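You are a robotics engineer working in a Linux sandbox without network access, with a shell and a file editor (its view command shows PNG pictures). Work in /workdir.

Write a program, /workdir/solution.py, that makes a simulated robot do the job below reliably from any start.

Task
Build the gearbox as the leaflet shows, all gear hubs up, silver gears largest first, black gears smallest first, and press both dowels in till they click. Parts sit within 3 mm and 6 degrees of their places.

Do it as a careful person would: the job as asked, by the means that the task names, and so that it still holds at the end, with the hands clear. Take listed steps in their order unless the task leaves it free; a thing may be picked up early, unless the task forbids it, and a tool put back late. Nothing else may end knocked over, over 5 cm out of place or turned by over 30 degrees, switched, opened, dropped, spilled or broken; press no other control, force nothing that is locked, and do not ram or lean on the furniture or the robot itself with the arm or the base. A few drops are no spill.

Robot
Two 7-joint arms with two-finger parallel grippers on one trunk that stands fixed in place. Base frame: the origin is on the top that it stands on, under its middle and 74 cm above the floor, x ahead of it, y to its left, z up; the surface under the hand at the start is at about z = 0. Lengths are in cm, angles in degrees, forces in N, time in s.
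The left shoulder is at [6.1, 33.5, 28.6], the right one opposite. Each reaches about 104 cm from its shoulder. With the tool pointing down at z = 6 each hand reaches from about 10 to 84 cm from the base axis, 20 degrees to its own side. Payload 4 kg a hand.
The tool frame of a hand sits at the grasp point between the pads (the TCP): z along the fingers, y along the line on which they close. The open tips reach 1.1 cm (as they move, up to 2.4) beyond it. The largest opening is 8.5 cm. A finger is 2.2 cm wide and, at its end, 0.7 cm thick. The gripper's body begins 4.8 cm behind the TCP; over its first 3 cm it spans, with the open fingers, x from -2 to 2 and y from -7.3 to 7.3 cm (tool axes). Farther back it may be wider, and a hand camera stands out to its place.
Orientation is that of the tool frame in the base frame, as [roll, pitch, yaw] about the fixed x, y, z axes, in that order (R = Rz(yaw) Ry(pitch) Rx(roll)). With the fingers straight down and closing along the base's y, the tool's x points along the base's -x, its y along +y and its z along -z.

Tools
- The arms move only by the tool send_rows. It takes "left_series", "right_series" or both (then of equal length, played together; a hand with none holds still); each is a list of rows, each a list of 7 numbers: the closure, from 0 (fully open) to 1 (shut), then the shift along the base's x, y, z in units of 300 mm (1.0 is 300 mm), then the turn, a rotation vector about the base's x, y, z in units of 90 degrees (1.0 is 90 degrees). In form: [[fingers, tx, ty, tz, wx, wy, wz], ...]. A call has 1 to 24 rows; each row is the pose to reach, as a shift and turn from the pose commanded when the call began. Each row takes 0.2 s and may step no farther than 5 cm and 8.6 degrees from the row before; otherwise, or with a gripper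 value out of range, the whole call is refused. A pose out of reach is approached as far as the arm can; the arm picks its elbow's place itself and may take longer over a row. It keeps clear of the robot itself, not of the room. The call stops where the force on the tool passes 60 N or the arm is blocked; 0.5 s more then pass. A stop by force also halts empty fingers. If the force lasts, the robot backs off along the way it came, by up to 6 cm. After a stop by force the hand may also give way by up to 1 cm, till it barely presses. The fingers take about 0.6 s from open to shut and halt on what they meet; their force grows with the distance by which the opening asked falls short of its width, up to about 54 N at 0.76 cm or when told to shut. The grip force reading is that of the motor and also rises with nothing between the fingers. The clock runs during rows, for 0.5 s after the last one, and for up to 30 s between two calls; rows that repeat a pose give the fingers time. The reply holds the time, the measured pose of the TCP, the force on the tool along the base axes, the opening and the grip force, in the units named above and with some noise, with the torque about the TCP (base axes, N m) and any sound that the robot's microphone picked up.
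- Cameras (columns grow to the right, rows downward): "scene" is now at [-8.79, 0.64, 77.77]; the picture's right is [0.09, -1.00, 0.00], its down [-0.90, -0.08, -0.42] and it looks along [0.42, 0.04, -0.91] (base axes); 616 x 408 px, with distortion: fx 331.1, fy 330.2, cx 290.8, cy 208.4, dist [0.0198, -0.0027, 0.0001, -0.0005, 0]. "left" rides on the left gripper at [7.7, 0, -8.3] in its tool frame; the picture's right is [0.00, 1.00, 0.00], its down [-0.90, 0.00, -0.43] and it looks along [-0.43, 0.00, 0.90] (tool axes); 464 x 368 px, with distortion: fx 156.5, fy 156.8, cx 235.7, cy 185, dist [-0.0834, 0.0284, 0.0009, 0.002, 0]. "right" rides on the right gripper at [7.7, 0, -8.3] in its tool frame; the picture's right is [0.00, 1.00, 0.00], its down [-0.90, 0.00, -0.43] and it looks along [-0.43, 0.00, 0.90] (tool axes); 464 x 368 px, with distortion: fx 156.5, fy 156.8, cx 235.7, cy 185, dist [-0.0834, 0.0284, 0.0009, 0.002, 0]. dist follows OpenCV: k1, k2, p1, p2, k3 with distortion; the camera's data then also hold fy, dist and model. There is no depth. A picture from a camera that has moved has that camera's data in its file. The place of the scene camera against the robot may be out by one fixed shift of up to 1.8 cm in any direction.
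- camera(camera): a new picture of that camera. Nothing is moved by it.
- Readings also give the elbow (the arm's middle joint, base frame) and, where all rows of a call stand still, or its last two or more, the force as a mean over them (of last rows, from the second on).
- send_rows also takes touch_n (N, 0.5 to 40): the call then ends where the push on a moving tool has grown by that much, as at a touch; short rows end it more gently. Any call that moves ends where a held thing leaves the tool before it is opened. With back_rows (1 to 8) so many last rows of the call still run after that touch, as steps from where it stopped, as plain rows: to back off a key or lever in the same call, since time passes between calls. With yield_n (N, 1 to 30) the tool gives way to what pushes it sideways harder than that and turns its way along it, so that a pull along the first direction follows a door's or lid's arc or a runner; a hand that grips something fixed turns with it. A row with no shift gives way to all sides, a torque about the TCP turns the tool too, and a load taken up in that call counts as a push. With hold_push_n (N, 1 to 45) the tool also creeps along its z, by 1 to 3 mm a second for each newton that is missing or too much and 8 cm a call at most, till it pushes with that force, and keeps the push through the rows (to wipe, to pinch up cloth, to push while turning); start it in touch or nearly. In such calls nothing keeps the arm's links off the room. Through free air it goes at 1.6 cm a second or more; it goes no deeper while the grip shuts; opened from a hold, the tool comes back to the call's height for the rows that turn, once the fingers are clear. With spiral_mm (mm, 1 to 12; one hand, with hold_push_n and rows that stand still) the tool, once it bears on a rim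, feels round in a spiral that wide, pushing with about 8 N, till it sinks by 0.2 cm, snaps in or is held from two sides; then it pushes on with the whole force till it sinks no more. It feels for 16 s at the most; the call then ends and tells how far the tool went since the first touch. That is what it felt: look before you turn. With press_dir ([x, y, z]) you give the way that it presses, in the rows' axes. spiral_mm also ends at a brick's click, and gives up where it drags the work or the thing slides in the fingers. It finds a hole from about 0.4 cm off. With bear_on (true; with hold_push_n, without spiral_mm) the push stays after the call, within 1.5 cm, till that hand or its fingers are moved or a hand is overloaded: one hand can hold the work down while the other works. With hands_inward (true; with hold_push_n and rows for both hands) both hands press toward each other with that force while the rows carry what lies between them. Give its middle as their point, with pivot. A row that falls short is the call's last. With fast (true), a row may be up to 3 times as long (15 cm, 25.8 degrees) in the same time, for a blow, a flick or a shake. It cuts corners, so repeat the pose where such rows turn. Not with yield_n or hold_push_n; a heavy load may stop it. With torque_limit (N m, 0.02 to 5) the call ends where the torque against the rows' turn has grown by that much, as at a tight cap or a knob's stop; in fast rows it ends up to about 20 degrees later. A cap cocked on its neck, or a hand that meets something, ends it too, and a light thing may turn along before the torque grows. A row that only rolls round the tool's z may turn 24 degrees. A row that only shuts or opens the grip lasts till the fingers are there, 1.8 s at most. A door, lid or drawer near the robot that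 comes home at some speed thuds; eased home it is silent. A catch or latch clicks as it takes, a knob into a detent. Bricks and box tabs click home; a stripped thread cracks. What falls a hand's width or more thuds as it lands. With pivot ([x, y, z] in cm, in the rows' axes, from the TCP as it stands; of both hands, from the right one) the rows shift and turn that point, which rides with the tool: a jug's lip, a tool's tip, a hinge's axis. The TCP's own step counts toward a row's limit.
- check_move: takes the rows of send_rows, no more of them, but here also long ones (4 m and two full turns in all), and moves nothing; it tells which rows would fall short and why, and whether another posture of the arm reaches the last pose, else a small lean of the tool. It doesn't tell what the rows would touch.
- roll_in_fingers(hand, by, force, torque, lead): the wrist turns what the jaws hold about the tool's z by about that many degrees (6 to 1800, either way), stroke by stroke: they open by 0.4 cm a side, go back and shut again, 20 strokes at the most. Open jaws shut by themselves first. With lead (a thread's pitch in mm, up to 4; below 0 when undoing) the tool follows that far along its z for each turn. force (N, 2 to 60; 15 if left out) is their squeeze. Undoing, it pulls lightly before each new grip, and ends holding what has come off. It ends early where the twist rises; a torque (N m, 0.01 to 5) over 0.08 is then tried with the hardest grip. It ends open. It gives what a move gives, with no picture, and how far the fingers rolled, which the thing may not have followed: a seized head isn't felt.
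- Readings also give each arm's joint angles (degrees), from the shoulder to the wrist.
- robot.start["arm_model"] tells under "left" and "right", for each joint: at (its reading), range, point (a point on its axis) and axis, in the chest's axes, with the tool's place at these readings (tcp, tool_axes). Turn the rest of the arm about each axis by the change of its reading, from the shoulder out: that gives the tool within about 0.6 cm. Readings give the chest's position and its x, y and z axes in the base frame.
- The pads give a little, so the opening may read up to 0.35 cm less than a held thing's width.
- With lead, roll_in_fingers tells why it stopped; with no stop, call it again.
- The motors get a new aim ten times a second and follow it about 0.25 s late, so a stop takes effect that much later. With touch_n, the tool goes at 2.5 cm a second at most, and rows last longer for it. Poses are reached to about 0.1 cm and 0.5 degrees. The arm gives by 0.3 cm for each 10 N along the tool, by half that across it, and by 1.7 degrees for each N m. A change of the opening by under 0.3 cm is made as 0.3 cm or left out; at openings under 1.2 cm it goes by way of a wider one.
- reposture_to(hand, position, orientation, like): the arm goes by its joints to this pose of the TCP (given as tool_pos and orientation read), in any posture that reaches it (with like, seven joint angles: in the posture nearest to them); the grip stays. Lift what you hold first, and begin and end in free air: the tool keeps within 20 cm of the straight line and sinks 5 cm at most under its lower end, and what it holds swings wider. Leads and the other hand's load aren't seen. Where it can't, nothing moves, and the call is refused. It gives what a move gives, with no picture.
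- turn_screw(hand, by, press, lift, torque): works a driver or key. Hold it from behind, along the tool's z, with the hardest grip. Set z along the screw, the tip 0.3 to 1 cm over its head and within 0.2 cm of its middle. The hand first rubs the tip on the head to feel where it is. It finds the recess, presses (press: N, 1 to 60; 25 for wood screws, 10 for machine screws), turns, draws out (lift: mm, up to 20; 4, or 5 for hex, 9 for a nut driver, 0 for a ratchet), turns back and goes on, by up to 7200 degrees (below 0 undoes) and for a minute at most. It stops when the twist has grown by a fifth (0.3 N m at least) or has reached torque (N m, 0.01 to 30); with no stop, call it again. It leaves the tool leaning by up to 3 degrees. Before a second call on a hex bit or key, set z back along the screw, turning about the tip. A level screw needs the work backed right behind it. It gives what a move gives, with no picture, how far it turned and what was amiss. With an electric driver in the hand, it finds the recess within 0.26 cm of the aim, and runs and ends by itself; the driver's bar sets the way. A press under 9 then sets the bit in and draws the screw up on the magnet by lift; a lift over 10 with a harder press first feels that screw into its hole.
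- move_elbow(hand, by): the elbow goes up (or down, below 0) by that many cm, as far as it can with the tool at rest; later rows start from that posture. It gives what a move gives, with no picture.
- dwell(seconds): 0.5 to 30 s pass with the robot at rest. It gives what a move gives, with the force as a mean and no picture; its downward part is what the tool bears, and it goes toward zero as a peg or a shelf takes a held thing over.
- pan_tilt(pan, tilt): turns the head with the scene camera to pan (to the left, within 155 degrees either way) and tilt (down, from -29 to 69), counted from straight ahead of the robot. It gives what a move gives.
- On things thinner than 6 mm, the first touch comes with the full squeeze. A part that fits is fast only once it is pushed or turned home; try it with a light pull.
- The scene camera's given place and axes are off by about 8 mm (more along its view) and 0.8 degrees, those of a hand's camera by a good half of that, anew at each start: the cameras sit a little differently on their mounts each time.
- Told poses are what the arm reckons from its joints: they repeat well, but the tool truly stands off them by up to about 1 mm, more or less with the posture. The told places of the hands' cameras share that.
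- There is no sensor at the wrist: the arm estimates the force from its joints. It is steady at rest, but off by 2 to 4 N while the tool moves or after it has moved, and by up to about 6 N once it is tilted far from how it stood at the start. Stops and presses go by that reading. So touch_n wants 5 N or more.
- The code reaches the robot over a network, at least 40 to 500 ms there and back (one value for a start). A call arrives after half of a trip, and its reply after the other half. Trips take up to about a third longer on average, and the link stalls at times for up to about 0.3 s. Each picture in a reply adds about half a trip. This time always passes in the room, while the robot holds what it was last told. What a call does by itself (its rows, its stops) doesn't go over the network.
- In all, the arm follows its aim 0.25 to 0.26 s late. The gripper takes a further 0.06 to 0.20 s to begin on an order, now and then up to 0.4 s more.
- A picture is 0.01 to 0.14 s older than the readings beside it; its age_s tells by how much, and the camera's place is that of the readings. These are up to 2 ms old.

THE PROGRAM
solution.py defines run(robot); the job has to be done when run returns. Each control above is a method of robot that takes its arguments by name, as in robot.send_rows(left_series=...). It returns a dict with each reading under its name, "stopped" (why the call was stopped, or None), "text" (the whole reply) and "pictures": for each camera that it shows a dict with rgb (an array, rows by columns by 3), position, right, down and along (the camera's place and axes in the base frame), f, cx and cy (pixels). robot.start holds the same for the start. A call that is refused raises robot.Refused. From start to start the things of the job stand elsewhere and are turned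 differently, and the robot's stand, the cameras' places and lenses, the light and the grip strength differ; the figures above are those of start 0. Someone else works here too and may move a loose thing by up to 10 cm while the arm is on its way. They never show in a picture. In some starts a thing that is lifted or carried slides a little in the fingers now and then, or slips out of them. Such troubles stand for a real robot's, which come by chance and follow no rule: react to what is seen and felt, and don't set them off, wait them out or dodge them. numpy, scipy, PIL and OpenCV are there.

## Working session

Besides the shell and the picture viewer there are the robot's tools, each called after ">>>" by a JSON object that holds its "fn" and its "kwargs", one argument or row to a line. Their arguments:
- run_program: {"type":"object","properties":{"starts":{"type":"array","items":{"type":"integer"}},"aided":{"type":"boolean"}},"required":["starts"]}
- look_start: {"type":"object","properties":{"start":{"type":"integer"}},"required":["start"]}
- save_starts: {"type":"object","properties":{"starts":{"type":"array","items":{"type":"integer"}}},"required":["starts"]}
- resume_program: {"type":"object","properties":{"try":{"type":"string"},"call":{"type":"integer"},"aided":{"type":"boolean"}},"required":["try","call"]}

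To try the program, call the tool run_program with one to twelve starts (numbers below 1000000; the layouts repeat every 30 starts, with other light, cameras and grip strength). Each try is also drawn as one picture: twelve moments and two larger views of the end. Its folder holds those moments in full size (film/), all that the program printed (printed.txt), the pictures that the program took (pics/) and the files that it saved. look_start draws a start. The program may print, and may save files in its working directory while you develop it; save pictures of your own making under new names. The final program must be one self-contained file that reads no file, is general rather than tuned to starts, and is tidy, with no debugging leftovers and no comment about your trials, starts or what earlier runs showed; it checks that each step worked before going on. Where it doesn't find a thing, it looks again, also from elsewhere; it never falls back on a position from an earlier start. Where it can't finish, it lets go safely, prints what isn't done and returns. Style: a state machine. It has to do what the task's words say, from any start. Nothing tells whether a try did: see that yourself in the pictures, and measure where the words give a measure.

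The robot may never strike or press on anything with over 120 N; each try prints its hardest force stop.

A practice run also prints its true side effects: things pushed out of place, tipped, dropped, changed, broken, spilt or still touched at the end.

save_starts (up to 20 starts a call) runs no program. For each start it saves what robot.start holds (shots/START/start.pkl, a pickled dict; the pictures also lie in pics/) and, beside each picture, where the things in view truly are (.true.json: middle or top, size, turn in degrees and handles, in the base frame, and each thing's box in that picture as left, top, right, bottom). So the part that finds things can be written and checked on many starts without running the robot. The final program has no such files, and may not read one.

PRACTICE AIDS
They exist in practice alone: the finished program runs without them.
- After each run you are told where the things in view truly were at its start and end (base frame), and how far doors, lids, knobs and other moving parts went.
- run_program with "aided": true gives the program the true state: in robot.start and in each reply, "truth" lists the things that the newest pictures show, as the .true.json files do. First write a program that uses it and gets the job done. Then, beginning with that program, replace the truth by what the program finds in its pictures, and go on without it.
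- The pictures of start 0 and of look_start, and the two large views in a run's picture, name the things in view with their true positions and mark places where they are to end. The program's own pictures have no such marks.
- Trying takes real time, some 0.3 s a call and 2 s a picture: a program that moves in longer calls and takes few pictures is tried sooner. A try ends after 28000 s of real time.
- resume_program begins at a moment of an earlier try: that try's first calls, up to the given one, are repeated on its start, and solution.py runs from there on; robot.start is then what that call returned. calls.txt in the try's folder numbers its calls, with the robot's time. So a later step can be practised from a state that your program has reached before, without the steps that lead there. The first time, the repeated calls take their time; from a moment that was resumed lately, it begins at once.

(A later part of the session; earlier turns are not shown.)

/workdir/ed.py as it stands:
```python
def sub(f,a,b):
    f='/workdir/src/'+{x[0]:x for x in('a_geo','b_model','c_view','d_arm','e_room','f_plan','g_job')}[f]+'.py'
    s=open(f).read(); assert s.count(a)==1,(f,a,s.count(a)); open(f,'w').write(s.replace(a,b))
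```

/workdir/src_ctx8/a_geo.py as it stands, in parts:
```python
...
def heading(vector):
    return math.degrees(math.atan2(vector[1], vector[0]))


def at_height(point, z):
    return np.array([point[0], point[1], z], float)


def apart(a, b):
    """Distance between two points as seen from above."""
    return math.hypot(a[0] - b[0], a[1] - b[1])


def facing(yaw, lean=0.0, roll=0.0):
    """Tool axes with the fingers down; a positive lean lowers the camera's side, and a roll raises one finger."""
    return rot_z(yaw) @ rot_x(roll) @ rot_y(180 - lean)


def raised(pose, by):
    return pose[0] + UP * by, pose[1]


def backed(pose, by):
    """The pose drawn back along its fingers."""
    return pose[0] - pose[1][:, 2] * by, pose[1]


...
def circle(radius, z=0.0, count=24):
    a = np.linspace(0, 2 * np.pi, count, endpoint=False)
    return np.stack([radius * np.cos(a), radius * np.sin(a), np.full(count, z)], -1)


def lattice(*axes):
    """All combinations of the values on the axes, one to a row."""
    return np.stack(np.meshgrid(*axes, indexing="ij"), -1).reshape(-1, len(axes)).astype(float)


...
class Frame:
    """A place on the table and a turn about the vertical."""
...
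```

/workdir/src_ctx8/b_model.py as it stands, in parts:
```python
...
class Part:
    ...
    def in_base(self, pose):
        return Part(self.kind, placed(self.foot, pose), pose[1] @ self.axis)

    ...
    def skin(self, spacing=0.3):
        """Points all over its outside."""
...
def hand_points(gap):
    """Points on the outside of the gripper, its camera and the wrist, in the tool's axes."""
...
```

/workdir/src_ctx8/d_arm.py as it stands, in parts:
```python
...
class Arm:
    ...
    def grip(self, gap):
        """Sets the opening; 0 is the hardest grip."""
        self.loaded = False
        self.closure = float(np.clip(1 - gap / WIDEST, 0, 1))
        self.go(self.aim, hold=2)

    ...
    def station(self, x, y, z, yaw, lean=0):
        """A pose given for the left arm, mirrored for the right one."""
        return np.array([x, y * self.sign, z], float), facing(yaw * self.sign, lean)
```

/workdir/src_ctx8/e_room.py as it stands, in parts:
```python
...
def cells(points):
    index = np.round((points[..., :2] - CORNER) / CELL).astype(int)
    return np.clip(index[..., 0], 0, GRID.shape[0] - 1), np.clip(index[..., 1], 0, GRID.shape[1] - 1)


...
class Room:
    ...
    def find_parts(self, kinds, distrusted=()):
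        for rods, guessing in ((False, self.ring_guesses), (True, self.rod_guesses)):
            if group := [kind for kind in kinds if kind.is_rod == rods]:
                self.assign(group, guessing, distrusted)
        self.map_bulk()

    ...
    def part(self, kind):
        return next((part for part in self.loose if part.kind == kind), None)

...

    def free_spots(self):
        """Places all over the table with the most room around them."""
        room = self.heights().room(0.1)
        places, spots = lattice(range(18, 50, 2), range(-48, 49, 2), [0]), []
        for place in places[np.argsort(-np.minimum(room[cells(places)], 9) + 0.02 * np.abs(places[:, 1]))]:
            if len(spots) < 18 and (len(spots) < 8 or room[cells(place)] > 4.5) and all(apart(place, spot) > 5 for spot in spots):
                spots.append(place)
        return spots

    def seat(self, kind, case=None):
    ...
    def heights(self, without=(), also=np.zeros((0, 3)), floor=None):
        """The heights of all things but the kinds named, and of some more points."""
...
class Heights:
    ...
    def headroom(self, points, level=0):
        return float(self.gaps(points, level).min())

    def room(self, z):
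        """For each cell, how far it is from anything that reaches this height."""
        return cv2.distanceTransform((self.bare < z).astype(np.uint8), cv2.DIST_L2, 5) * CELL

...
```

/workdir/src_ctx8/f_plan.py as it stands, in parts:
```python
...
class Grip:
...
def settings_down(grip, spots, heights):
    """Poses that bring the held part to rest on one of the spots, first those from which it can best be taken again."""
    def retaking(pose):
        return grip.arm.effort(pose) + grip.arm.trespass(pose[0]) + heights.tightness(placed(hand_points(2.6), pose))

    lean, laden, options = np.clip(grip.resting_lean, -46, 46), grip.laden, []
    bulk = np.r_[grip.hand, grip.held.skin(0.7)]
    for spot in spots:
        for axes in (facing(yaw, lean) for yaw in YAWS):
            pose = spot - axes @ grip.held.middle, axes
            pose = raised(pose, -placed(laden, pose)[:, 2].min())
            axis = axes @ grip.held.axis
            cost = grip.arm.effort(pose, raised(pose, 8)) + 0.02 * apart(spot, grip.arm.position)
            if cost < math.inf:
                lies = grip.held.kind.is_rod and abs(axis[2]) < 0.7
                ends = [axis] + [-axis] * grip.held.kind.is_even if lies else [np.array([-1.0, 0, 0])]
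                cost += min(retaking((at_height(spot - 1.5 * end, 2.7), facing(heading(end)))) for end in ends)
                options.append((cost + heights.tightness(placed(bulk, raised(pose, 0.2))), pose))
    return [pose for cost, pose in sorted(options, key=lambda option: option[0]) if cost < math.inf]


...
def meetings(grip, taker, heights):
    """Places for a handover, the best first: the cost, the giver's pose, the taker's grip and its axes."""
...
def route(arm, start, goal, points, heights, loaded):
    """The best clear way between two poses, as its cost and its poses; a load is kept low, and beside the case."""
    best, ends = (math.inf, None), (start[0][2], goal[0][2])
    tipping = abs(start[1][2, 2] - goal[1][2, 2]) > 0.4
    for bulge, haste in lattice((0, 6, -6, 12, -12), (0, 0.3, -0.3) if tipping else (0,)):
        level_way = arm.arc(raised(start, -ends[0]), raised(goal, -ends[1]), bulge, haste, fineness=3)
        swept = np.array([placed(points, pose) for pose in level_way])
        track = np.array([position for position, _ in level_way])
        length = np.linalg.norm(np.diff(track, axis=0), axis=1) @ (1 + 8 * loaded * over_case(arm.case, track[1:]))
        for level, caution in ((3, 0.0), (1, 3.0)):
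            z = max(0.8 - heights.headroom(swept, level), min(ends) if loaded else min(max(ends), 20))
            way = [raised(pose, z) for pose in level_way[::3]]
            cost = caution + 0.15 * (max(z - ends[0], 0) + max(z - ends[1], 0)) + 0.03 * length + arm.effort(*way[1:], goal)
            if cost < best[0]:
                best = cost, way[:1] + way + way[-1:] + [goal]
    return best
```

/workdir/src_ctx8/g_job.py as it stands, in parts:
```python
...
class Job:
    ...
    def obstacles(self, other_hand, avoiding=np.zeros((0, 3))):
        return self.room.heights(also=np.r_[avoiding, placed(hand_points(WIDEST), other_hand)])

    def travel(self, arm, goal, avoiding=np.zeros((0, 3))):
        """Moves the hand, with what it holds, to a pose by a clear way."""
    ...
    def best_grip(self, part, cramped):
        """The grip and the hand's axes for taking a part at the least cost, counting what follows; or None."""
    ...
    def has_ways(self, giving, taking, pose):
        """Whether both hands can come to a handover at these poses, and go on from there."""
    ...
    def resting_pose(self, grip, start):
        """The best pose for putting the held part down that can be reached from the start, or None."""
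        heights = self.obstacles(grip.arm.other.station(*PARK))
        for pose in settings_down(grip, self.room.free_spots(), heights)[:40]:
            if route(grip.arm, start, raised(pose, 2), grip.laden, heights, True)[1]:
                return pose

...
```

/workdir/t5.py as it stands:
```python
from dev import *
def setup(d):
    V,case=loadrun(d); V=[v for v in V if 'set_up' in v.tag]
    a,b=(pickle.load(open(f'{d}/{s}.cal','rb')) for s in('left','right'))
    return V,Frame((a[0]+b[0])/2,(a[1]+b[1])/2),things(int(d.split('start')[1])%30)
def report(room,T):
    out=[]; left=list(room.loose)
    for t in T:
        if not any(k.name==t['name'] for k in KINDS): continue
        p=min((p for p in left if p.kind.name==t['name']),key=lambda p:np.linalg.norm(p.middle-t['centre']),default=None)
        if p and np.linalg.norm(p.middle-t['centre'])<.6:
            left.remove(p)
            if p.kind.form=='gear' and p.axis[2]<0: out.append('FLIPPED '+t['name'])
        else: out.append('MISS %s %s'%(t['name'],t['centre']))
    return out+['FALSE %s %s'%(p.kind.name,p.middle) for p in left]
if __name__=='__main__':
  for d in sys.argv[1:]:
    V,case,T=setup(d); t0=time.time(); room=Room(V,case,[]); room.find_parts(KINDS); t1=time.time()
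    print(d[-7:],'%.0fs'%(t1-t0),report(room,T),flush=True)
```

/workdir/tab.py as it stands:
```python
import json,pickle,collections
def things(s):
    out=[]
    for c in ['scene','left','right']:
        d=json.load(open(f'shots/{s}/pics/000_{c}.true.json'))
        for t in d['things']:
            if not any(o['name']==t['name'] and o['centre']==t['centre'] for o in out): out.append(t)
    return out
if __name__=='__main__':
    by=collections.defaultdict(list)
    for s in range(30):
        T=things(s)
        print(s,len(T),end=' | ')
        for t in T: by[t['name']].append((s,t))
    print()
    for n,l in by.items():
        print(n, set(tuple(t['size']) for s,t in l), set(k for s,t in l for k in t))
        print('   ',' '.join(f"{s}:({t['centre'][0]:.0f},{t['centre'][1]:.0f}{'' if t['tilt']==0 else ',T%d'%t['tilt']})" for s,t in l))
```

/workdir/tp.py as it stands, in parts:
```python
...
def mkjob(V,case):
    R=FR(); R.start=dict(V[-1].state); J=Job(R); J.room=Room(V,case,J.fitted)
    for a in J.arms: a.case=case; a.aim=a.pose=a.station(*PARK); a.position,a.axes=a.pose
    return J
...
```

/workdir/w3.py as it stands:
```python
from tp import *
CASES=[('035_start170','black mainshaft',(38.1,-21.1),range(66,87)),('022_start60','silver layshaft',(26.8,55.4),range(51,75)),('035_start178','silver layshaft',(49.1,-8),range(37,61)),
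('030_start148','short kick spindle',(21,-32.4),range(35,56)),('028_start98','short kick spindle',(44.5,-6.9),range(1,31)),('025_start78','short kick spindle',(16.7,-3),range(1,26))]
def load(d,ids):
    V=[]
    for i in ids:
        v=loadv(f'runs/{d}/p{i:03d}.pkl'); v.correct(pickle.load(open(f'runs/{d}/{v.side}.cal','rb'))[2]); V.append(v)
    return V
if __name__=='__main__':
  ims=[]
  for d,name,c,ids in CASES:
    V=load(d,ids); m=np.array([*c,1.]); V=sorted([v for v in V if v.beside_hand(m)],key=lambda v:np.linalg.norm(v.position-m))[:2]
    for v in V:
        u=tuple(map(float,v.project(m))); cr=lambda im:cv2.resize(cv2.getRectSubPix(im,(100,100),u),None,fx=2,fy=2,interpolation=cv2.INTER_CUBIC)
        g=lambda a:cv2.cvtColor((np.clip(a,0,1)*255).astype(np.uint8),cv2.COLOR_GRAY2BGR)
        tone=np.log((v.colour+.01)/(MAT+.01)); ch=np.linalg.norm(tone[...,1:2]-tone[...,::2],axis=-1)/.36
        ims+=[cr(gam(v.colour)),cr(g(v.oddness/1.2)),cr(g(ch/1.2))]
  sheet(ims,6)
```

```bash
cd /workdir && python - <<'E'
from ed import sub
sub('g','''    def has_ways(self, giving, taking, pose):
        """Whether both hands can come to a handover at these poses, and go on from there."""
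        giver, taker = self.grip.arm, taking.arm
''','''    def has_ways(self, giving, taking, pose):
        """Whether both hands can come to a handover at these poses, and go on from there."""
        giver, taker, offered = self.grip.arm, taking.arm, self.grip.held.in_base(giving).skin()
''')
sub('g','''hand_points(taking.opening), self.obstacles(giving), False)[1]''','''hand_points(taking.opening), self.obstacles(giving, offered), False)[1]''')
sub('g','''        self.travel(taker, backed(pose, 10))
''','''        self.travel(taker, backed(pose, 10), avoiding=part.skin())
''')
sub('f','''facing(0), play=2.0)''','''facing(0), play=3.0 if kind.form == "shaft" else 2.0)''')
E
cat runs/039_start192/printed.txt; grep -n "hollow dowel" runs/039_start192/moves.txt | head -1; awk '$1>=990' runs/039_start192/moves.txt | grep -v "tour\|look_around" | sed 's/\[hollow dowel\]//; s/ j \[[^]]*\]//; s/, /,/g' | cut -c1-175 | head -120
```

```text
  drop silver layshaft [36.9 -5.3 15.4]
INSERT silver layshaft: it slipped out of the fingers
HAND_OVER silver layshaft: the hands met
HAND_OVER silver layshaft: the hands met
HAND_OVER silver layshaft: the hands met
HAND_OVER silver layshaft: the hands met
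INSERT silver layshaft: it goes in by 1.34 cm only
  drop small black gear [39.9  6.3 18.1]
INSERT small black gear: it slipped out of the fingers
INSERT small black gear: it slipped out of the fingers
PICK small black gear: it is not where it was seen
  drop medium black gear [40.   6.3  9.6]
INSERT medium black gear: it slipped out of the fingers
  drop small silver gear [42.9 14.4  4.8]
INSERT small silver gear: it slipped out of the fingers
  drop sealed bearing [41.2 -9.5  6.8]
INSERT sealed bearing: it slipped out of the fingers
PICK hollow dowel: no clear way for the right arm
  drop hollow dowel [ 23.4 -23.7  12.3]
SET_ASIDE hollow dowel: it slipped out of the fingers
Not fitted: hollow dowel (far boss)
time 3424.4 calls 1289 pics 286 cpu 1893
900:863 NOTE found [('sealed bearing', [40.7, -10.6, 0.5]), ('sealed bearing', [20.4, -38.9, 0.5]), ('hollow dowel', [19.8, -30.7, 0.6]), ('hollow dowel', [15.1, -28.5, 0.6])]
1024 NOTE found [('hollow dowel',[30.0,32.2,1.2]),('hollow dowel',[15.0,-28.6,0.6])]
1025 NOTE verify hollow dowel [30.05 32.19  1.2 ] [0. 0. 1.] -> (array([30.05,32.19, 1.2 ]),array([0.,0.,1.])) [-0.35 -0.36]
1026 2408.7 pick  l send  [29.96,58.0,32.0] [180,0,36] F [0.0,0.7,-3.0] gap 2.59  
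1027 2409.8 pick.travel  l move  [29.96,58.0,32.0] [180,0,36] F [0.0,0.7,-2.9] gap 2.59  ['left hand out of reach,approached as far as the arm can: row 1']
1028 2415.2 pick.travel  l send  [30.5,31.95,6.63] [180,12,-30] F [-0.1,-1.5,-0.9] gap 2.59  
1029 PIC 246 pick
1029 NOTE confirm hollow dowel [30.05 32.19  1.2 ] -> (array([0.05,0.02,0.  ]),array([0.,0.,1.]))
1030 2417.0 pick  l send  [30.55,31.92,6.12] [180,12,-30] F [-0.8,0.4,0.0] gap 2.59  
1031 2419.2 pick  l send {'touch_n': 8} [30.52,31.98,3.86] [180,12,-30] F [0.7,0.8,-0.9] gap 2.59  
1032 2421.0 pick.take_hold  l send  [30.52,31.97,3.87] [180,12,-30] F [0.7,0.8,-0.8] gap 1.15  
1033 2425.4 insert.travel  l send  [17.4,9.77,11.71] [180,12,-44] F [-0.4,-1.1,-1.6] gap 1.15 foot 7.79 
1034 PIC 247 insert.has_slid
1035 2428.7 insert.travel  l send  [23.81,9.81,11.52] [180,12,-44] F [0.3,0.0,-0.4] gap 1.15 foot 7.60 
1036 2430.6 insert  l send {'touch_n': 8} [23.82,9.75,9.7] [180,12,-44] F [0.0,-1.2,-4.5] gap 1.15 foot 5.78 ['stopped in row 1 (left hand)']
1037 2432.3 insert  l send {'touch_n': 22} [23.83,9.73,9.65] [180,12,-44] F [-0.7,0.0,0.1] gap 1.15 foot 5.73 ['stopped in row 3 (left hand)']
1038 2434.1 press  l send  [23.83,9.73,9.65] [180,12,-44] F [-0.5,-0.4,-0.2] gap 2.64  
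1039 2435.4 press  l send  [23.86,9.69,12.67] [180,12,-44] F [0.1,0.0,-0.8] gap 2.64  
1040 2437.4 press  l send  [23.86,9.69,12.65] [180,12,-44] F [0.1,0.0,-0.8] gap 0.0  
1041 2440.1 press.travel  l send  [23.47,10.04,12.58] [180,0,-44] F [-0.9,-0.3,-0.8] gap 0.0  
1042 2442.1 press  l send {'touch_n': 8} [23.5,10.06,10.54] [180,0,-44] F [-0.7,0.6,0.6] gap 0.0  ['stopped in row 1 (left hand)']
1043 2443.5 press  l send  [23.51,10.04,10.53] [180,0,-44] F [-1.9,1.6,7.8] gap 0.0  
1044 2445.0 press  l send  [23.51,10.04,10.53] [180,0,-44] F [-1.7,2.5,17.7] gap 0.0  
1045 2446.5 press  l send  [23.51,10.01,10.46] [180,0,-44] F [-2.5,2.1,23.3] gap 0.0  
1046 2447.9 press  l send  [23.51,10.02,10.46] [180,0,-44] F [-3.0,2.0,27.8] gap 0.0  
1047 2449.3 press  l send  [23.51,10.04,10.08] [180,0,-44] F [-1.9,2.1,22.9] gap 0.0  ['heard: snap']
1048 2450.5 press  l send  [23.3,10.22,12.51] [180,0,-44] F [-0.9,0.6,-0.4] gap 0.0  
1049 2456.7 pick.park.travel  l send  [29.93,57.98,27.97] [180,0,36] F [-1.1,0.8,-1.1] gap 0.0  
1050 2458.3 pick.park.travel  l send  [29.98,57.91,31.99] [-180,0,36] F [-0.2,0.7,-1.9] gap 0.0  
1051 2459.9 pick  r send  [30.0,-57.89,31.99] [180,0,-35] F [-0.8,-0.1,0.0] gap 1.8  
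1052 2461.3 pick.travel  r move  [30.0,-57.89,31.99] [180,0,-35] F [-0.8,-0.1,0.0] gap 1.8  ['right hand out of reach,approached as far as the arm can: row 1']
1053 2466.9 pick.travel  r send  [16.08,-28.95,9.4] [179,46,-22] F [-2.6,0.8,2.5] gap 1.8  
1054 2468.7 pick.travel  r send  [16.13,-28.96,5.33] [179,46,-22] F [-2.3,0.0,3.4] gap 1.8  
1055 PIC 248 pick
1055 NOTE confirm hollow dowel [ 15.02 -28.63   0.6 ] -> (array([-0.05, 0.14, 0.  ]),array([-0.91, 0.42, 0.  ]))
1056 2470.6 pick  r send  [16.09,-28.9,4.83] [179,46,-26] F [-1.1,-0.1,3.7] gap 1.8  
1057 2472.8 pick  r send {'touch_n': 8} [16.04,-28.89,2.5] [179,46,-26] F [-2.4,0.8,4.8] gap 1.8  
1058 2474.6 pick.take_hold  r send  [16.07,-28.84,2.49] [180,46,-25] F [-1.3,2.2,4.8] gap 1.2  
1059 2479.4 set_aside.travel  r send  [25.54,-21.74,12.25] [180,46,-28] F [-2.8,-1.1,2.5] gap 0.0 foot 10.35 ['FORCED: the held thing left the tool']
1060 2481.2 recover  r send  [25.54,-21.74,12.25] [180,46,-28] F [-3.0,-1.0,2.4] gap 1.8  
1105 NOTE found [('hollow dowel',[23.9,-25.3,0.6])]
1116 NOTE verify hollow dowel [ 23.85 -25.34   0.6 ] [-0.97 -0.25  0.  ] -> (array([ 23.85,-25.34,  0.6 ]),array([-0.97,-0.25, 0.  ])) [-0.38 -0.4 ]
1117 2606.5 pick  l send  [23.89,-25.32,5.4] [180,0,30] F [-0.8,0.8,-0.6] gap 2.59  
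1118 2608.6 pick.travel  l move  [23.92,-25.33,5.46] [180,0,30] F [-0.6,0.9,-0.8] gap 2.59  ['left hand out of reach,approached as far as the arm can: row 1']
1119 2611.6 pick.travel  l send  [24.99,-25.0,5.3] [180,0,15] F [-0.8,0.9,-2.0] gap 2.59  
1120 PIC 270 pick
1120 NOTE confirm hollow dowel [ 23.85 -25.34   0.6 ] -> (array([ 0.05,-0.07, 0.  ]),array([-0.95,-0.32, 0.  ]))
1121 2613.4 pick  l send  [25.0,-24.94,4.78] [180,0,18] F [0.6,-0.1,-1.7] gap 2.59  
1122 2615.6 pick  l send {'touch_n': 8} [25.04,-24.97,2.6] [180,0,18] F [-0.3,0.6,0.1] gap 2.59  
1123 2617.4 pick.take_hold  l send  [25.03,-24.97,2.6] [180,0,18] F [-0.3,0.6,0.3] gap 1.15  
1124 2650.2 set_aside.travel  l send  [28.98,-17.36,4.65] [180,0,30] F [1.0,-0.7,-1.2] gap 1.15 foot 2.66 
1125 2652.3 set_aside  l send {'touch_n': 8} [29.03,-17.34,2.59] [180,0,30] F [-0.8,0.9,0.1] gap 1.15 foot 0.60 ['stopped in row 1 (left hand)']
1126 2654.0 set_aside  l send  [29.03,-17.35,2.59] [180,0,30] F [-0.6,0.5,-0.5] gap 2.64  
1127 2655.2 set_aside  l send  [29.02,-17.41,5.31] [180,0,30] F [-0.1,0.6,-0.4] gap 2.64  
1128 2656.8 pick  l send  [29.03,-17.39,5.28] [180,0,30] F [-0.2,0.6,-0.3] gap 2.64  
1129 2659.2 pick.travel  l send  [29.0,-17.28,5.25] [180,0,30] F [-0.2,-0.7,-0.3] gap 2.64  
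1130 PIC 271 pick
1130 NOTE confirm hollow dowel [ 28.05 -17.92   0.6 ] -> (array([-0.05,-0.07, 0.  ]),array([-0.86,-0.51, 0.  ]))
1131 2661.1 pick  l send  [29.03,-17.39,4.72] [180,0,31] F [-0.8,-0.3,-0.7] gap 2.64  
1132 2663.1 pick  l send {'touch_n': 8} [28.95,-17.3,2.57] [180,0,31] F [0.3,-0.4,-0.5] gap 2.64  
1133 2665.1 pick.take_hold  l send  [28.95,-17.31,2.6] [180,0,31] F [0.2,-0.5,0.5] gap 1.15  
1134 2697.4 set_aside.travel  l send  [29.03,-17.38,4.56] [180,0,30] F [0.5,1.1,-0.9] gap 1.15 foot 2.57 
1135 2699.6 set_aside  l send {'touch_n': 8} [29.08,-17.35,2.58] [180,0,30] F [0.5,1.1,-0.3] gap 1.15 foot 0.59 ['stopped in row 1 (left hand)']
1136 2701.2 set_aside  l send  [28.99,-17.39,2.56] [180,0,30] F [-0.2,1.0,-0.5] gap 2.64  
1137 2702.5 set_aside  l send  [28.96,-17.4,5.21] [179,0,30] F [-0.7,1.0,-0.8] gap 2.64  
1138 2704.1 pick  l send  [28.97,-17.37,5.18] [180,0,30] F [-0.7,0.9,-0.8] gap 2.64  
1139 2706.5 pick.travel  l send  [29.06,-17.33,5.26] [180,0,30] F [-0.3,0.3,-0.5] gap 2.64  
1140 PIC 272 pick
1140 NOTE confirm hollow dowel [ 28.1  -17.94   0.6 ] -> (array([-0.02,-0.04, 0.  ]),array([-0.86,-0.52, 0.  ]))
1141 2708.4 pick  l send  [29.09,-17.29,4.8] [180,0,31] F [-0.8,0.4,0.6] gap 2.64  
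1142 2710.5 pick  l send {'touch_n': 8} [29.12,-17.26,2.56] [180,0,31] F [0.1,0.9,-0.1] gap 2.64  
1143 2712.3 pick.take_hold  l send  [29.13,-17.27,2.58] [180,0,31] F [0.2,0.7,0.0] gap 1.15  
1144 2744.8 set_aside.travel  l send  [29.04,-17.33,4.56] [180,0,30] F [1.5,0.5,-1.5] gap 1.15 foot 2.57 
1145 2746.9 set_aside  l send {'touch_n': 8} [29.0,-17.34,2.57] [180,0,30] F [-0.3,1.9,0.3] gap 1.15 foot 0.58 ['stopped in row 1 (left hand)']
1146 2748.7 set_aside  l send  [29.0,-17.35,2.56] [180,0,30] F [-0.2,1.2,-0.6] gap 2.64  
1147 2749.9 set_aside  l send  [29.0,-17.37,5.27] [180,0,30] F [-0.4,0.6,-0.6] gap 2.64  
1148 2751.5 pick  l send  [29.0,-17.38,5.26] [180,0,30] F [-0.4,0.6,-0.6] gap 2.64  
1149 2754.0 pick.travel  l send  [28.99,-17.24,5.27] [180,0,30] F [-0.1,0.3,0.0] gap 2.64  
1150 PIC 273 pick
1150 NOTE confirm hollow dowel [ 28.01 -17.92   0.6 ] -> (array([-0.09,-0.1 , 0.  ]),array([-0.85,-0.52, 0.  ]))
1151 2755.8 pick  l send  [28.88,-17.32,4.75] [180,0,31] F [-0.2,1.4,-0.9] gap 2.64  
1152 2757.9 pick  l send {'touch_n': 8} [28.96,-17.32,2.65] [180,0,31] F [-1.3,0.2,0.2] gap 2.64  
1153 2759.7 pick.take_hold  l send  [28.94,-17.34,2.58] [180,0,31] F [-1.6,-0.1,-0.1] gap 1.15  
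1154 2792.2 set_aside.travel  l send  [29.0,-17.32,4.6] [180,0,30] F [-1.7,1.4,-1.0] gap 1.15 foot 2.61 
1155 2794.3 set_aside  l send {'touch_n': 8} [29.0,-17.33,2.55] [180,0,30] F [-0.6,2.1,0.5] gap 1.15 foot 0.56 ['stopped in row 1 (left hand)']
1156 2796.2 set_aside  l send  [29.01,-17.34,2.55] [180,0,30] F [-0.6,1.7,-0.1] gap 2.64  
1157 2797.4 set_aside  l send  [29.05,-17.35,5.21] [180,0,30] F [0.0,0.2,-0.8] gap 2.64  
1158 2799.0 pick  l send  [29.04,-17.35,5.2] [180,0,30] F [0.0,0.2,-0.8] gap 2.64  
1159 2801.4 pick.travel  l send  [29.03,-17.26,5.31] [180,0,30] F [-0.1,1.0,-1.1] gap 2.64  
1160 PIC 274 pick
1160 NOTE confirm hollow dowel [ 28.01 -17.91   0.6 ] -> (array([-0.05,-0.11, 0.  ]),array([-0.87,-0.5 , 0.  ]))
1161 2803.3 pick  l send  [28.94,-17.37,4.79] [180,0,30] F [0.3,1.8,-1.2] gap 2.64  
1162 2805.4 pick  l send {'touch_n': 8} [29.01,-17.4,2.59] [180,0,30] F [-0.3,0.9,-0.2] gap 2.64  
1163 2807.2 pick.take_hold  l send  [29.01,-17.41,2.6] [180,0,30] F [-0.2,0.9,-0.3] gap 1.15  
1164 2839.7 set_aside.travel  l send  [29.0,-17.34,4.63] [180,0,30] F [-0.7,1.1,-2.0] gap 1.15 foot 2.64 
1165 2841.9 set_aside  l send {'touch_n': 8} [28.97,-17.39,2.59] [180,0,30] F [0.6,1.7,0.4] gap 1.15 foot 0.60 ['stopped in row 1 (left hand)']
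1166 2843.5 set_aside  l send  [28.97,-17.39,2.58] [180,0,30] F [0.7,1.2,-0.4] gap 2.64  
1167 2844.8 set_aside  l send  [29.02,-17.37,5.31] [180,0,30] F [-0.6,-0.4,0.0] gap 2.64  
1168 2846.4 pick  l send  [29.02,-17.36,5.27] [180,0,30] F [-0.6,-0.4,-0.1] gap 2.64  
1169 2848.8 pick.travel  l send  [29.02,-17.36,5.27] [180,0,30] F [-0.5,-0.3,0.1] gap 2.64  
1170 PIC 275 pick
1170 NOTE confirm hollow dowel [ 27.98 -17.97   0.6 ] -> (array([-0.02,-0.05, 0.  ]),array([-0.87,-0.5 , 0.  ]))
1171 2850.7 pick  l send  [28.97,-17.37,4.72] [180,0,30] F [-0.3,1.7,0.4] gap 2.64  
1172 2852.8 pick  l send {'touch_n': 8} [28.97,-17.41,2.6] [180,0,30] F [-0.3,0.8,-0.2] gap 2.64  
1173 2854.6 pick.take_hold  l send  [28.97,-17.42,2.61] [180,0,30] F [-0.5,0.8,-0.2] gap 1.15  
1174 2887.0 set_aside.travel  l send  [29.06,-17.33,4.59] [180,0,30] F [-1.3,1.1,-0.9] gap 1.15 foot 2.60 
1175 2889.1 set_aside  l send {'touch_n': 8} [29.0,-17.3,2.61] [180,0,30] F [0.2,1.5,-0.7] gap 1.15 foot 0.62 ['stopped in row 1 (left hand)']
1176 2890.8 set_aside  l send  [29.0,-17.31,2.61] [180,0,30] F [0.3,1.2,-1.3] gap 2.64  
1177 2892.0 set_aside  l send  [29.06,-17.39,5.32] [180,0,30] F [-0.1,0.5,-2.7] gap 2.64  
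1178 2893.5 pick  l send  [29.04,-17.38,5.28] [180,0,30] F [0.0,0.5,-2.8] gap 2.64  
1179 2896.0 pick.travel  l send  [29.04,-17.27,5.29] [180,0,30] F [-0.4,0.6,-1.4] gap 2.64  
1180 PIC 276 pick
1180 NOTE confirm hollow dowel [ 28.01 -17.88   0.6 ] -> (array([-0.02,-0.05, 0.  ]),array([-0.86,-0.5 , 0.  ]))
1181 2897.9 pick  l send  [29.02,-17.27,4.79] [180,0,30] F [-0.1,0.8,-1.4] gap 2.64  
1182 2900.0 pick  l send {'touch_n': 8} [28.97,-17.28,2.56] [180,0,30] F [-0.3,1.2,-0.3] gap 2.64  
1183 2901.9 pick.take_hold  l send  [28.97,-17.29,2.58] [180,0,30] F [-0.3,1.1,-0.4] gap 1.15  
1184 2934.3 set_aside.travel  l send  [28.96,-17.35,4.52] [180,0,30] F [-0.4,1.7,-2.8] gap 1.15 foot 2.53 
1185 2936.4 set_aside  l send {'touch_n': 8} [29.0,-17.34,2.59] [180,0,30] F [-0.2,1.0,-0.1] gap 1.15 foot 0.60 ['stopped in row 1 (left hand)']
1186 2938.1 set_aside  l send  [29.0,-17.35,2.59] [180,0,30] F [0.0,0.4,-0.9] gap 2.64  
1187 2939.3 set_aside  l send  [29.04,-17.37,5.26] [180,0,30] F [-0.5,-0.3,-1.6] gap 2.64  
1188 2940.9 pick  l send  [29.03,-17.35,5.24] [180,0,30] F [-0.5,-0.3,-1.6] gap 2.64  
```

```bash
cd /workdir && cat tp.py dev.py | head -120; grep "PIC" runs/039_start192/moves.txt | sed -n '225,272p' | awk '{printf "%s:%s ", $3,$4}'; awk '$1>=940 && $1<=990' runs/039_start192/moves.txt | grep -v "tour\|look_around" | sed 's/\[hollow dowel\]//; s/ j \[[^]]*\]//; s/, /,/g' | cut -c1-150
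```

```text
from t5 import *
class FR:
    class Refused(Exception): pass
def mkjob(V,case):
    R=FR(); R.start=dict(V[-1].state); J=Job(R); J.room=Room(V,case,J.fitted)
    for a in J.arms: a.case=case; a.aim=a.pose=a.station(*PARK); a.position,a.axes=a.pose
    return J
def show(J,part):
    for cramped in(False,True):
        t0=time.time(); plan=J.best_grip(part,cramped)
        if plan:
            g,ax=plan; h=J.room.heights(without=[part.kind]); po=g.arm.polar(g.pose(part,ax))
            return print('   cramped' if cramped else '   ',g.arm.side,'w',g.width,'yaw %.0f lean %.0f roll %.0f'%(wrap(po[3]+po[0]-180),po[4],po[5]),'held',g.held.middle,'tight %.1f'%h.tightness(placed(g.hand,g.pose(part,ax))),J.after(g,h),'%.0fs'%(time.time()-t0))
    print('    NONE')
if __name__=='__main__':
  k=KINDS[15]
  for d,c,ax in (('027_start96',(28.87,-11.92,1.75),(.98,.08,-.2)),('027_start113',(29.81,-6.2,1.42),(.99,.13,0)),('027_start118',(33,-22.25,1.42),(1,-.06,0)),('027_start119',(34.83,-11.85,1.42),(1,.07,0)),('021_start64',(45,-33,.6),None),('021_start70',(42,-5,.6),None)):
    V,case,T=setup('runs/'+d); J=mkjob(V,case); J.room.find_parts(KINDS)
    if ax is None: p=min(J.room.loose,key=lambda p:apart(p.middle,c)); p=replace(p,kind=k)
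    else: ax=unit(np.array(ax,float)); p=Part(k,np.array(c)-ax*1.2,ax)
    J.room.loose=[p]; J.fitted+=KINDS[:15]; print(d,p.middle); show(J,p)
import glob,pickle,time,sys,os
exec(''.join(open(f).read() for f in sorted(glob.glob('/workdir/src/[a-g]_*.py'))))
np.set_printoptions(precision=2,suppress=True,linewidth=200)
from tab import things
def loadv(f):
    r=pickle.load(open(f,'rb')); h=list(r['pictures'])[0]; S=r['state']
    pose=np.array(S[h+'_tool_pos']),Rotation.from_euler('xyz',S[h+'_orientation'],degrees=True).as_matrix(); v=View(r['pictures'][h],pose,S[h+'_finger_gap'],np.zeros(6)); v.side=h; v.tag=r.get('tag'); v.truth=r.get('truth'); v.file=f; v.state=S
    v.pose=np.array(S[h+'_tool_pos']),Rotation.from_euler('xyz',S[h+'_orientation'],degrees=True).as_matrix()
    return v
def gam(im,g=.7): return np.ascontiguousarray((255*np.clip(im,0,1)**g).astype(np.uint8)[...,::-1])
def loadrun(d):
    V=[loadv(f) for f in sorted(glob.glob(d+'/p*.pkl'))]
    for v in V:
        o,y,c=pickle.load(open(f'{d}/{v.side}.cal','rb')); v.correct(c)
    return V,Frame(o,y)
def alltruth(V):
    T=[]
    for v in V:
        for t in v.truth or []:
            if not any(o['name']==t['name'] and apart(o['centre'],t['centre'])<.3 for o in T) and any(k.name==t['name'] for k in KINDS): T.append(t)
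    return T
def crop(v,parts,c=None,size=56,z=3,draw=True):
    u=v.project(parts[0].middle if c is None else c); im=cv2.resize(cv2.getRectSubPix(gam(v.colour),(size,size),tuple(map(float,u))),None,fx=z,fy=z,interpolation=cv2.INTER_CUBIC)
    for p,col in zip(parts,((0,0,255),(255,255,0),(0,255,255))):
        if not draw: break
        e,ie=p.pattern(v.position); e=e[ie]; e=e[~v.behind_hand(e).any(1)]
        for q in ((v.project(e[:,::2])-u+(size-1)/2+.5)*z-.5).reshape(-1,2): cv2.circle(im,tuple(np.round(q).astype(int).tolist()),1,col,-1)
    return im
def sheet(ims,n,f='v/a.png'):
    ims=list(ims)+[ims[0]*0]*(-len(ims)%n); cv2.imwrite(f,np.vstack([np.hstack(ims[i:i+n]) for i in range(0,len(ims),n)]))
def recal(d):
    V,case=loadrun(d)
    for side in('left','right'):
        W=[v for v in V if v.side==side and 'set_up' in v.tag]; o,y,c=pickle.load(open(f'{d}/{side}.cal','rb')); fr=Frame(o,y)
        for v in W: v.correct(c)
        for _ in range(2): fr,c,miss=calibrate(W,fr,c)
        pickle.dump((fr.origin,fr.yaw,c),open(f'{d}/{side}.cal','wb')); print(d[-7:],side,fr.origin[:2],'%.2f'%fr.yaw,c,'miss %.2f'%miss)
225:pick 226:pick 227:hand_over.has_slid 228:survey.tour.look_from 229:survey.tour.look_from 230:survey.tour.look_from 231:survey.tour.look_from 232:survey.tour.look_from 233:survey.tour.look_from 234:survey.tour.look_from 235:survey.tour.look_from 236:survey.tour.look_from 237:survey.tour.look_from 238:survey.tour.look_from 239:survey.tour.look_from 240:survey.tour.look_from 241:survey.tour.look_from 242:survey.tour.look_from 243:survey.tour.look_from 244:survey.tour.look_from 245:survey.tour.look_from 246:pick 247:insert.has_slid 248:pick 249:survey.tour.look_from 250:survey.tour.look_from 251:survey.tour.look_from 252:survey.tour.look_from 253:survey.tour.look_from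 254:survey.tour.look_from 255:survey.tour.look_from 256:survey.tour.look_from 257:survey.tour.look_from 258:survey.tour.look_from 259:survey.tour.look_from 260:survey.tour.look_from 261:survey.tour.look_from 262:survey.tour.look_from 263:survey.tour.look_from 264:survey.tour.look_from 265:survey.tour.look_from 266:survey.tour.look_from 267:search.look_around 268:search.look_around 269:search.look_around 270:pick 271:pick 272:pick 940 2208.1 press [sealed bearing] r send  [28.52,2.26,14.29] [-180,0,-60] F [-3.3,-4.3,40.8] gap 1.61  
941 2209.5 press [sealed bearing] r send  [28.28,1.9,17.82] [180,0,-60] F [-0.1,-0.4,-0.8] gap 1.56  
942 2215.5 pick.park.travel  r send  [31.39,-52.52,20.33] [180,0,-37] F [-0.6,-1.2,-0.4] gap 1.56  
943 2218.1 pick.park.travel  r send  [30.04,-57.92,32.0] [180,0,-35] F [-0.8,0.1,-1.0] gap 1.56  
944 2219.9 pick  l send  [29.98,58.01,31.98] [180,0,35] F [-1.4,0.6,-0.2] gap 2.59  
945 2221.2 pick.travel  l move  [29.98,58.01,31.98] [180,0,35] F [-1.5,0.7,-0.2] gap 2.59  ['left hand out of reach,approached as far as the arm can: 
946 2227.2 pick.travel  l send  [42.16,26.81,19.97] [180,6,29] F [0.1,0.2,-1.5] gap 2.59  
947 2232.8 pick.travel  l send  [19.96,-30.6,19.96] [180,12,22] F [-0.3,-0.1,-1.0] gap 2.59  
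948 2235.2 pick.travel  l send  [19.89,-30.66,5.39] [180,12,22] F [-0.3,1.0,-1.8] gap 2.59  
949 PIC 225 pick
949 NOTE confirm hollow dowel [ 19.77 -30.75   0.6 ] -> (array([ 0.07,-0.14, 0.  ]),array([-0.94,-0.35, 0.  ]))
950 2237.1 pick  l send  [20.03,-30.75,4.92] [180,12,21] F [-1.2,1.2,-2.2] gap 2.59  
951 2239.2 pick  l send {'touch_n': 8} [20.03,-30.81,2.7] [180,12,21] F [-0.6,-0.3,-1.2] gap 2.59  
952 2241.0 pick.take_hold  l send  [20.03,-30.82,2.73] [180,12,21] F [-0.6,-0.2,-1.1] gap 1.2  
953 2244.6 set_aside.travel  l send  [28.18,-17.96,4.73] [180,12,16] F [-0.9,0.8,-2.1] gap 1.2 foot 2.57 
954 2246.8 set_aside  l send {'touch_n': 8} [28.15,-17.94,2.71] [180,12,15] F [-0.8,0.9,-0.1] gap 1.2 foot 0.55 ['stopped in row 1 (left hand)']
955 2248.4 set_aside  l send  [28.15,-17.96,2.71] [180,12,15] F [-0.9,0.6,-0.9] gap 2.64  
956 2249.8 set_aside  l send  [28.19,-17.95,5.48] [180,12,16] F [0.0,0.1,-0.8] gap 2.64  
957 2251.3 pick  l send  [28.21,-17.94,5.44] [180,12,16] F [-0.3,0.2,-0.9] gap 2.64  
958 2254.0 pick.travel  l send  [29.03,-17.73,5.21] [-180,0,16] F [-0.7,-0.3,-1.0] gap 2.64  
959 PIC 226 pick
959 NOTE confirm hollow dowel [ 27.92 -18.01   0.6 ] -> (array([ 0.13,-0.3 , 0.  ]),array([-0.96,-0.29, 0.  ]))
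960 2255.9 pick  l send  [29.12,-17.97,4.8] [-180,0,17] F [0.3,0.0,-0.6] gap 2.64  
961 2258.0 pick  l send {'touch_n': 8} [29.11,-17.95,2.58] [-180,0,17] F [-1.4,0.7,0.5] gap 2.64  
962 2259.8 pick.take_hold  l send  [29.11,-17.95,2.59] [-180,0,17] F [-1.4,0.6,0.4] gap 1.2  
963 2262.8 hand_over  r send  [30.04,-57.91,31.99] [180,0,-35] F [-0.8,0.2,-1.0] gap 3.17  
964 2268.6 hand_over.travel  l send  [35.49,-22.04,13.79] [-84,90,171] F [2.3,-1.2,-3.6] gap 1.2 foot 13.74 
965 PIC 227 hand_over.has_slid
966 2270.3 hand_over.travel  r move  [30.04,-57.91,31.99] [180,0,-35] F [-1.0,0.4,-1.1] gap 3.17  ['right hand out of reach,approached as far as the a
967 2275.6 hand_over.travel  r send  [34.94,-23.82,27.64] [-180,0,-15] F [-1.2,-0.6,-0.4] gap 3.17  
968 2276.8 hand_over  l send  [35.48,-22.05,13.87] [-84,90,171] F [1.9,-0.6,-3.3] gap 1.2 foot 13.82 
969 2278.2 hand_over  r send  [34.99,-23.88,20.24] [-180,0,-15] F [-0.4,-0.3,1.8] gap 3.17  
970 2280.4 hand_over  r send {'touch_n': 8} [34.92,-23.86,17.68] [-180,0,-15] F [0.7,-0.3,2.5] gap 3.17  
971 2282.4 hand_over.take_hold  r send  [34.92,-23.88,17.69] [180,0,-15] F [-0.3,-1.3,0.9] gap 1.2  
972 2284.1 hand_over  l send  [35.52,-22.09,13.89] [-78,90,177] F [1.4,-0.7,-3.7] gap 3.41  
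973 2285.4 hand_over  l send  [37.17,-15.73,13.84] [-81,90,174] F [1.6,-0.1,-4.3] gap 3.41  
974 2291.3 hand_over.park.travel  l send  [39.09,33.55,28.25] [180,14,53] F [0.5,0.1,-2.8] gap 3.41  
975 2296.1 hand_over.park.travel  l send  [29.98,58.02,31.98] [180,0,36] F [-1.2,0.5,-0.8] gap 3.41  
976 2302.0 set_aside.travel  r send  [33.86,26.67,7.95] [-180,0,-56] F [1.2,-1.6,0.7] gap 1.2 foot 3.98 
977 2304.2 set_aside.travel  r send  [30.0,32.09,5.97] [180,0,-60] F [0.1,-0.7,-1.2] gap 1.2 foot 2.00 
978 2306.3 set_aside  r send {'touch_n': 8} [30.02,32.14,4.0] [180,0,-60] F [-1.2,-0.6,1.8] gap 1.2 foot 0.03 ['stopped in row 1 (right hand)']
979 2308.1 set_aside  r send  [30.02,32.13,3.99] [180,0,-60] F [-0.9,-0.5,1.1] gap 3.19  
980 2309.3 set_aside  r send  [30.0,32.09,6.46] [-180,0,-60] F [0.1,-0.6,-0.1] gap 3.19  
```

```bash
cd /workdir && cat > y1.py <<'E'
from w3 import *
d=sys.argv[1]; ids=range(int(sys.argv[2]),int(sys.argv[3])+1)
V=load(d,ids); o,y,_=pickle.load(open(f'runs/{d}/left.cal','rb')); case=Frame(o,y)
J=mkjob(V,case); J.fitted+=KINDS[:15]; J.room.find_parts(KINDS[15:]); print([p.middle for p in J.room.loose])
def mapim(J):
    h=J.room.heights().bare; im=cv2.applyColorMap(np.clip(h*9,0,255).astype(np.uint8),cv2.COLORMAP_JET); im[(h==0)&(J.room.solid>0)]=(200,200,200)
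    for s in J.room.free_spots(): cv2.circle(im,tuple(int(c) for c in cells(s))[::-1],3,(255,255,255),-1)
    return im[::-1,::-1]
cv2.imwrite('v/a.png',cv2.resize(mapim(J),None,fx=1.5,fy=1.5))
p=J.room.loose[0]; J.kind=p.kind
t=time.time(); g,ax=J.best_grip(p,False); J.grip=g; print(g.arm.side,g.lean,time.time()-t)
a=g.arm; a.aim=a.pose=g.pose(p,ax); a.position,a.axes=a.pose; a.loaded=True; J.room.loose.remove(p)
M=meetings(g,a.other,J.room.heights()); print(len(M))
for c,giving,taking,axes in M[:300:15]:
    pose=taking.pose(g.held.in_base(giving),axes); giver,taker=a,a.other; offered=g.held.in_base(giving).skin()
    print('%.1f'%c,giving[0],bool(route(giver, backed(giving, 6), giver.station(*PARK), hand_points(3.4),J.obstacles(raised(pose, 0.5)), False)[1]),
      bool(route(taker, taker.aim, backed(pose, 10), hand_points(taking.opening), J.obstacles(giving,offered), False)[1]),
      bool(route(giver, giver.aim, giving, g.laden, J.obstacles(taker.pose), True)[1]),(J.resting_pose(taking, pose) or [None])[0])
E
python y1.py 039_start192 249 266
```

```text
[array([ 23.85, -25.34,   0.6 ])]
left 90.00000000000001 0.13286948204040527
379
2.8 [42.    9.99 13.85] True True True None
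3.4 [42.51  9.92 17.85] True True True None
3.6 [42.51  9.92 17.85] True True True None
4.1 [41.49  1.92 13.85] True True True None
4.3 [42.    9.99 17.85] True True True None
4.4 [ 21.99 -14.28  22.85] True True True None
4.7 [ 42.   -14.01  22.85] True True True None
4.9 [42.    1.99 17.85] True True True None
5.3 [15.72 16.99 13.85] True True True None
5.6 [14.99  1.72 17.85] True True True None
5.8 [ 40.28 -23.01  17.85] True True False None
6.0 [35.99  9.72 13.85] True True True None
6.1 [28.51 25.92 13.85] True True True None
6.4 [28.   17.99 13.85] True True True None
6.5 [35.51 25.92 13.85] True True True None
6.6 [ 35.   -22.01  22.85] True True False None
6.7 [35.99  9.72 17.85] False True True None
6.9 [28.99 -6.28 17.85] True True True None
7.2 [35.   25.99 17.85] True False True None
7.3 [35.51  1.92 22.85] True True True None
```

View /workdir/v/a.png

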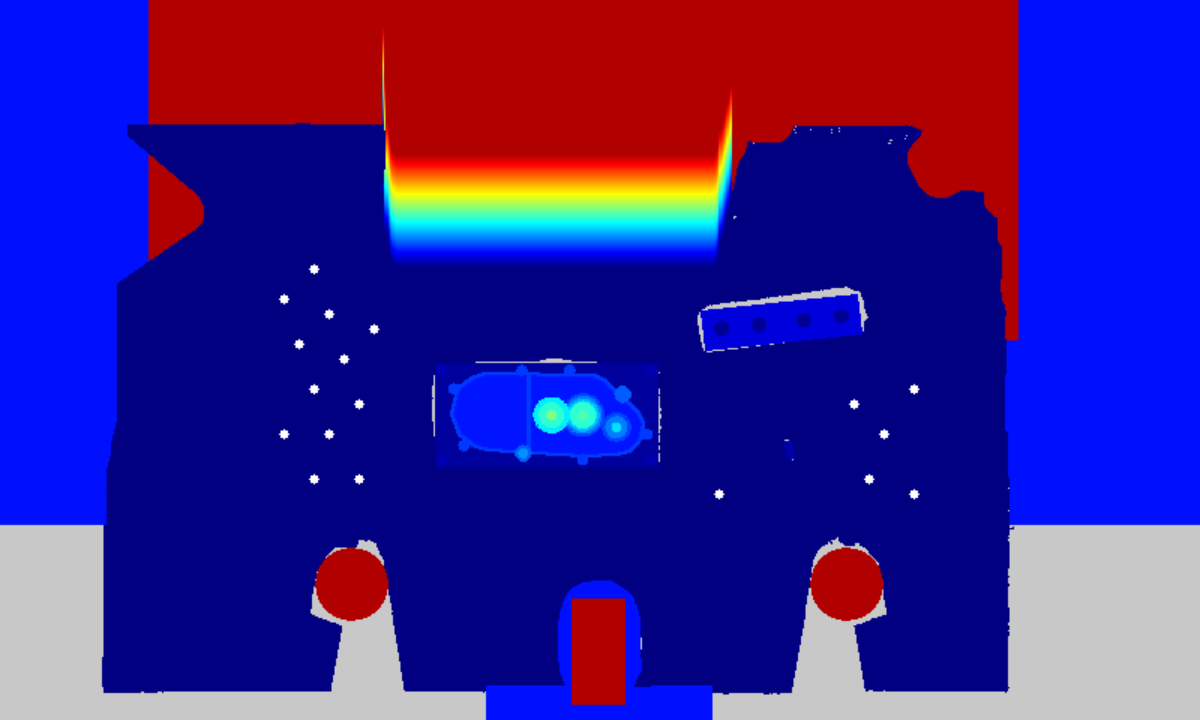

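```bash
cd /workdir && python - <<'E'
from ed import sub
sub('e','''    def free_spots(self):
        """Places all over the table with the most room around them."""
        room = self.heights().room(0.1)
        places, spots = lattice(range(18, 50, 2), range(-48, 49, 2), [0]), []
        for place in places[np.argsort(-np.minimum(room[cells(places)], 9) + 0.02 * np.abs(places[:, 1]))]:
            if len(spots) < 18 and (len(spots) < 8 or room[cells(place)] > 4.5) and all(apart(place, spot) > 5 for spot in spots):
                spots.append(place)
        return spots
''','''    def free_spots(self, arm):
        """Places on the table with room around them, and of those the ones that the arm reaches with ease."""
        places, spots = lattice(range(14, 50, 2), range(-48, 49, 2), [0]), []
        room = self.heights().room(0.1)[cells(places)]
        stretch = np.abs(np.linalg.norm((places - arm.shoulder)[:, :2], axis=1) - 38)
        for i in np.argsort(0.15 * np.maximum(stretch - 10, 0) + 0.01 * stretch - np.minimum(room, 7)):
            if len(spots) < (18 if room[i] > 4.2 else 8) and all(apart(places[i], spot) > 5 for spot in spots):
                spots.append(places[i])
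        return spots
''')
sub('g','self.room.free_spots()','self.room.free_spots(grip.arm)')
sub('f','''                lies = grip.held.kind.is_rod and abs(axis[2]) < 0.7
                ends = [axis] + [-axis] * grip.held.kind.is_even if lies else [np.array([-1.0, 0, 0])]
                cost += min(retaking((at_height(spot - 1.5 * end, 2.7), facing(heading(end)))) for end in ends)
''','''                lies = grip.held.kind.is_rod and abs(axis[2]) < 0.7
                ends = [axis] + [-axis] * grip.held.kind.is_even if lies else [-axes[:, 0], axes[:, 0]]
                cost += min(retaking((at_height(spot - 1.5 * end, 2.7), facing(heading(end)))) for end in ends)
''')
sub('f','''        for level, caution in ((3, 0.0), (1, 3.0)):
            z = max(0.8 - heights.headroom(swept, level), min(ends) if loaded else min(max(ends), 20))
''','''        for level, lowest, caution in ((3, usual, 0.0), (1, usual, 3.0), (1, min(ends), 6.0)):
            z = max(0.8 - heights.headroom(swept, level), lowest)
''')
sub('f','''    tipping = abs(start[1][2, 2] - goal[1][2, 2]) > 0.4
''','''    tipping, usual = abs(start[1][2, 2] - goal[1][2, 2]) > 0.4, min(ends) if loaded else min(max(ends), 20)
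''')
E
sed -i 's/J.room.free_spots()/J.room.free_spots(J.arms[1])/' y1.py; python y1.py 039_start192 249 266 | head -12; ls runs/044_start218/pics | grep png | tr '\n' ' ' | cut -c1-1500; cat runs/044_start218/pics/0*_left.json | head -30 | cut -c1-600
```

```text
[array([ 23.85, -25.34,   0.6 ])]
left 90.00000000000001 0.2007608413696289
379
2.8 [42.    9.99 13.85] True True True [ 46.   -42.     3.97]
3.4 [42.51  9.92 17.85] True True True [ 46.   -42.     3.97]
3.6 [42.51  9.92 17.85] True True True [ 46.   -42.     3.97]
4.1 [41.49  1.92 13.85] True True True [ 46.   -42.     3.97]
4.3 [42.    9.99 17.85] True True True [ 46.   -42.     3.97]
4.4 [ 21.99 -14.28  22.85] True True True [ 46.   -42.     3.97]
4.7 [ 42.   -14.01  22.85] True True True [ 46.   -42.     3.97]
4.9 [42.    1.99 17.85] True True True [ 46.   -42.     3.97]
5.3 [15.72 16.99 13.85] True True True [ 46.   -42.     3.97]
000_left.png 000_right.png 000_scene.png 010_left.png 012_left.png 014_left.png 017_left.png 019_left.png 022_left.png 028_left.png 030_left.png 033_left.png 035_left.png 038_left.png 040_left.png 043_left.png 045_left.png 048_left.png 054_right.png 056_right.png 058_right.png 061_right.png 063_right.png 066_right.png 072_right.png 074_right.png 077_right.png 079_right.png 081_right.png 084_right.png 086_right.png 089_right.png 091_right.png 097_right.png 1003_left.png 100_right.png 102_right.png 107_right.png 117_right.png 135_left.png 138_left.png 148_right.png 154_right.png 162_right.png 172_right.png 175_right.png 177_right.png 179_right.png 181_right.png 183_right.png 185_right.png 188_right.png 190_right.png 196_left.png 199_left.png 201_left.png 203_left.png 205_left.png 207_left.png 209_left.png 212_left.png 214_left.png 220_left.png 222_left.png 224_left.png 231_right.png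 234_right.png 237_right.png 243_right.png 245_right.png 247_right.png 254_right.png 256_right.png 258_right.png 260_right.png 262_right.png 264_right.png 266_right.png 269_right.png 271_right.png 278_left.png 280_left.png 282_left.png 284_left.png 286_left.png 289_left.png 291_left.png 293_left.png 295_left.png 302_left.png 304_left.png 306_left.png 310_left.png 312_left.png 314_left.png 322_right.png 324_right.png 326_right.png 334_left.png 336_left.png 338_left.png 344_left.png 346_left.png 348_left.png 351_left.png 353_left.png 355_left.png 361_left.png 363_left.png 365_left.png 367_left.png 369_
{"position": [35.3, 16.33, 44.07], "right": [0.0018, 1.0, 0.0], "down": [0.9021, -0.0017, 0.4316], "along": [0.4316, -0.0008, -0.9021], "f": 156.5, "cx": 235.7, "cy": 185.0, "fy": 156.8, "dist": [-0.0834, 0.0284, 0.0009, 0.002, 0], "model": "radial", "age_s": 0.032}{"position": [31.64, 2.13, 38.27], "right": [0.0012, -1.0, 0.0004], "down": [-0.9038, -0.0009, 0.428], "along": [-0.428, -0.0008, -0.9038], "f": 156.5, "cx": 235.7, "cy": 185.0, "fy": 156.8, "dist": [-0.0834, 0.0284, 0.0009, 0.002, 0], "model": "radial", "age_s": 0.022}{"position": [32.17, -4.43, 30.27], "right": [0.0012, -1.0, 0.00
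```

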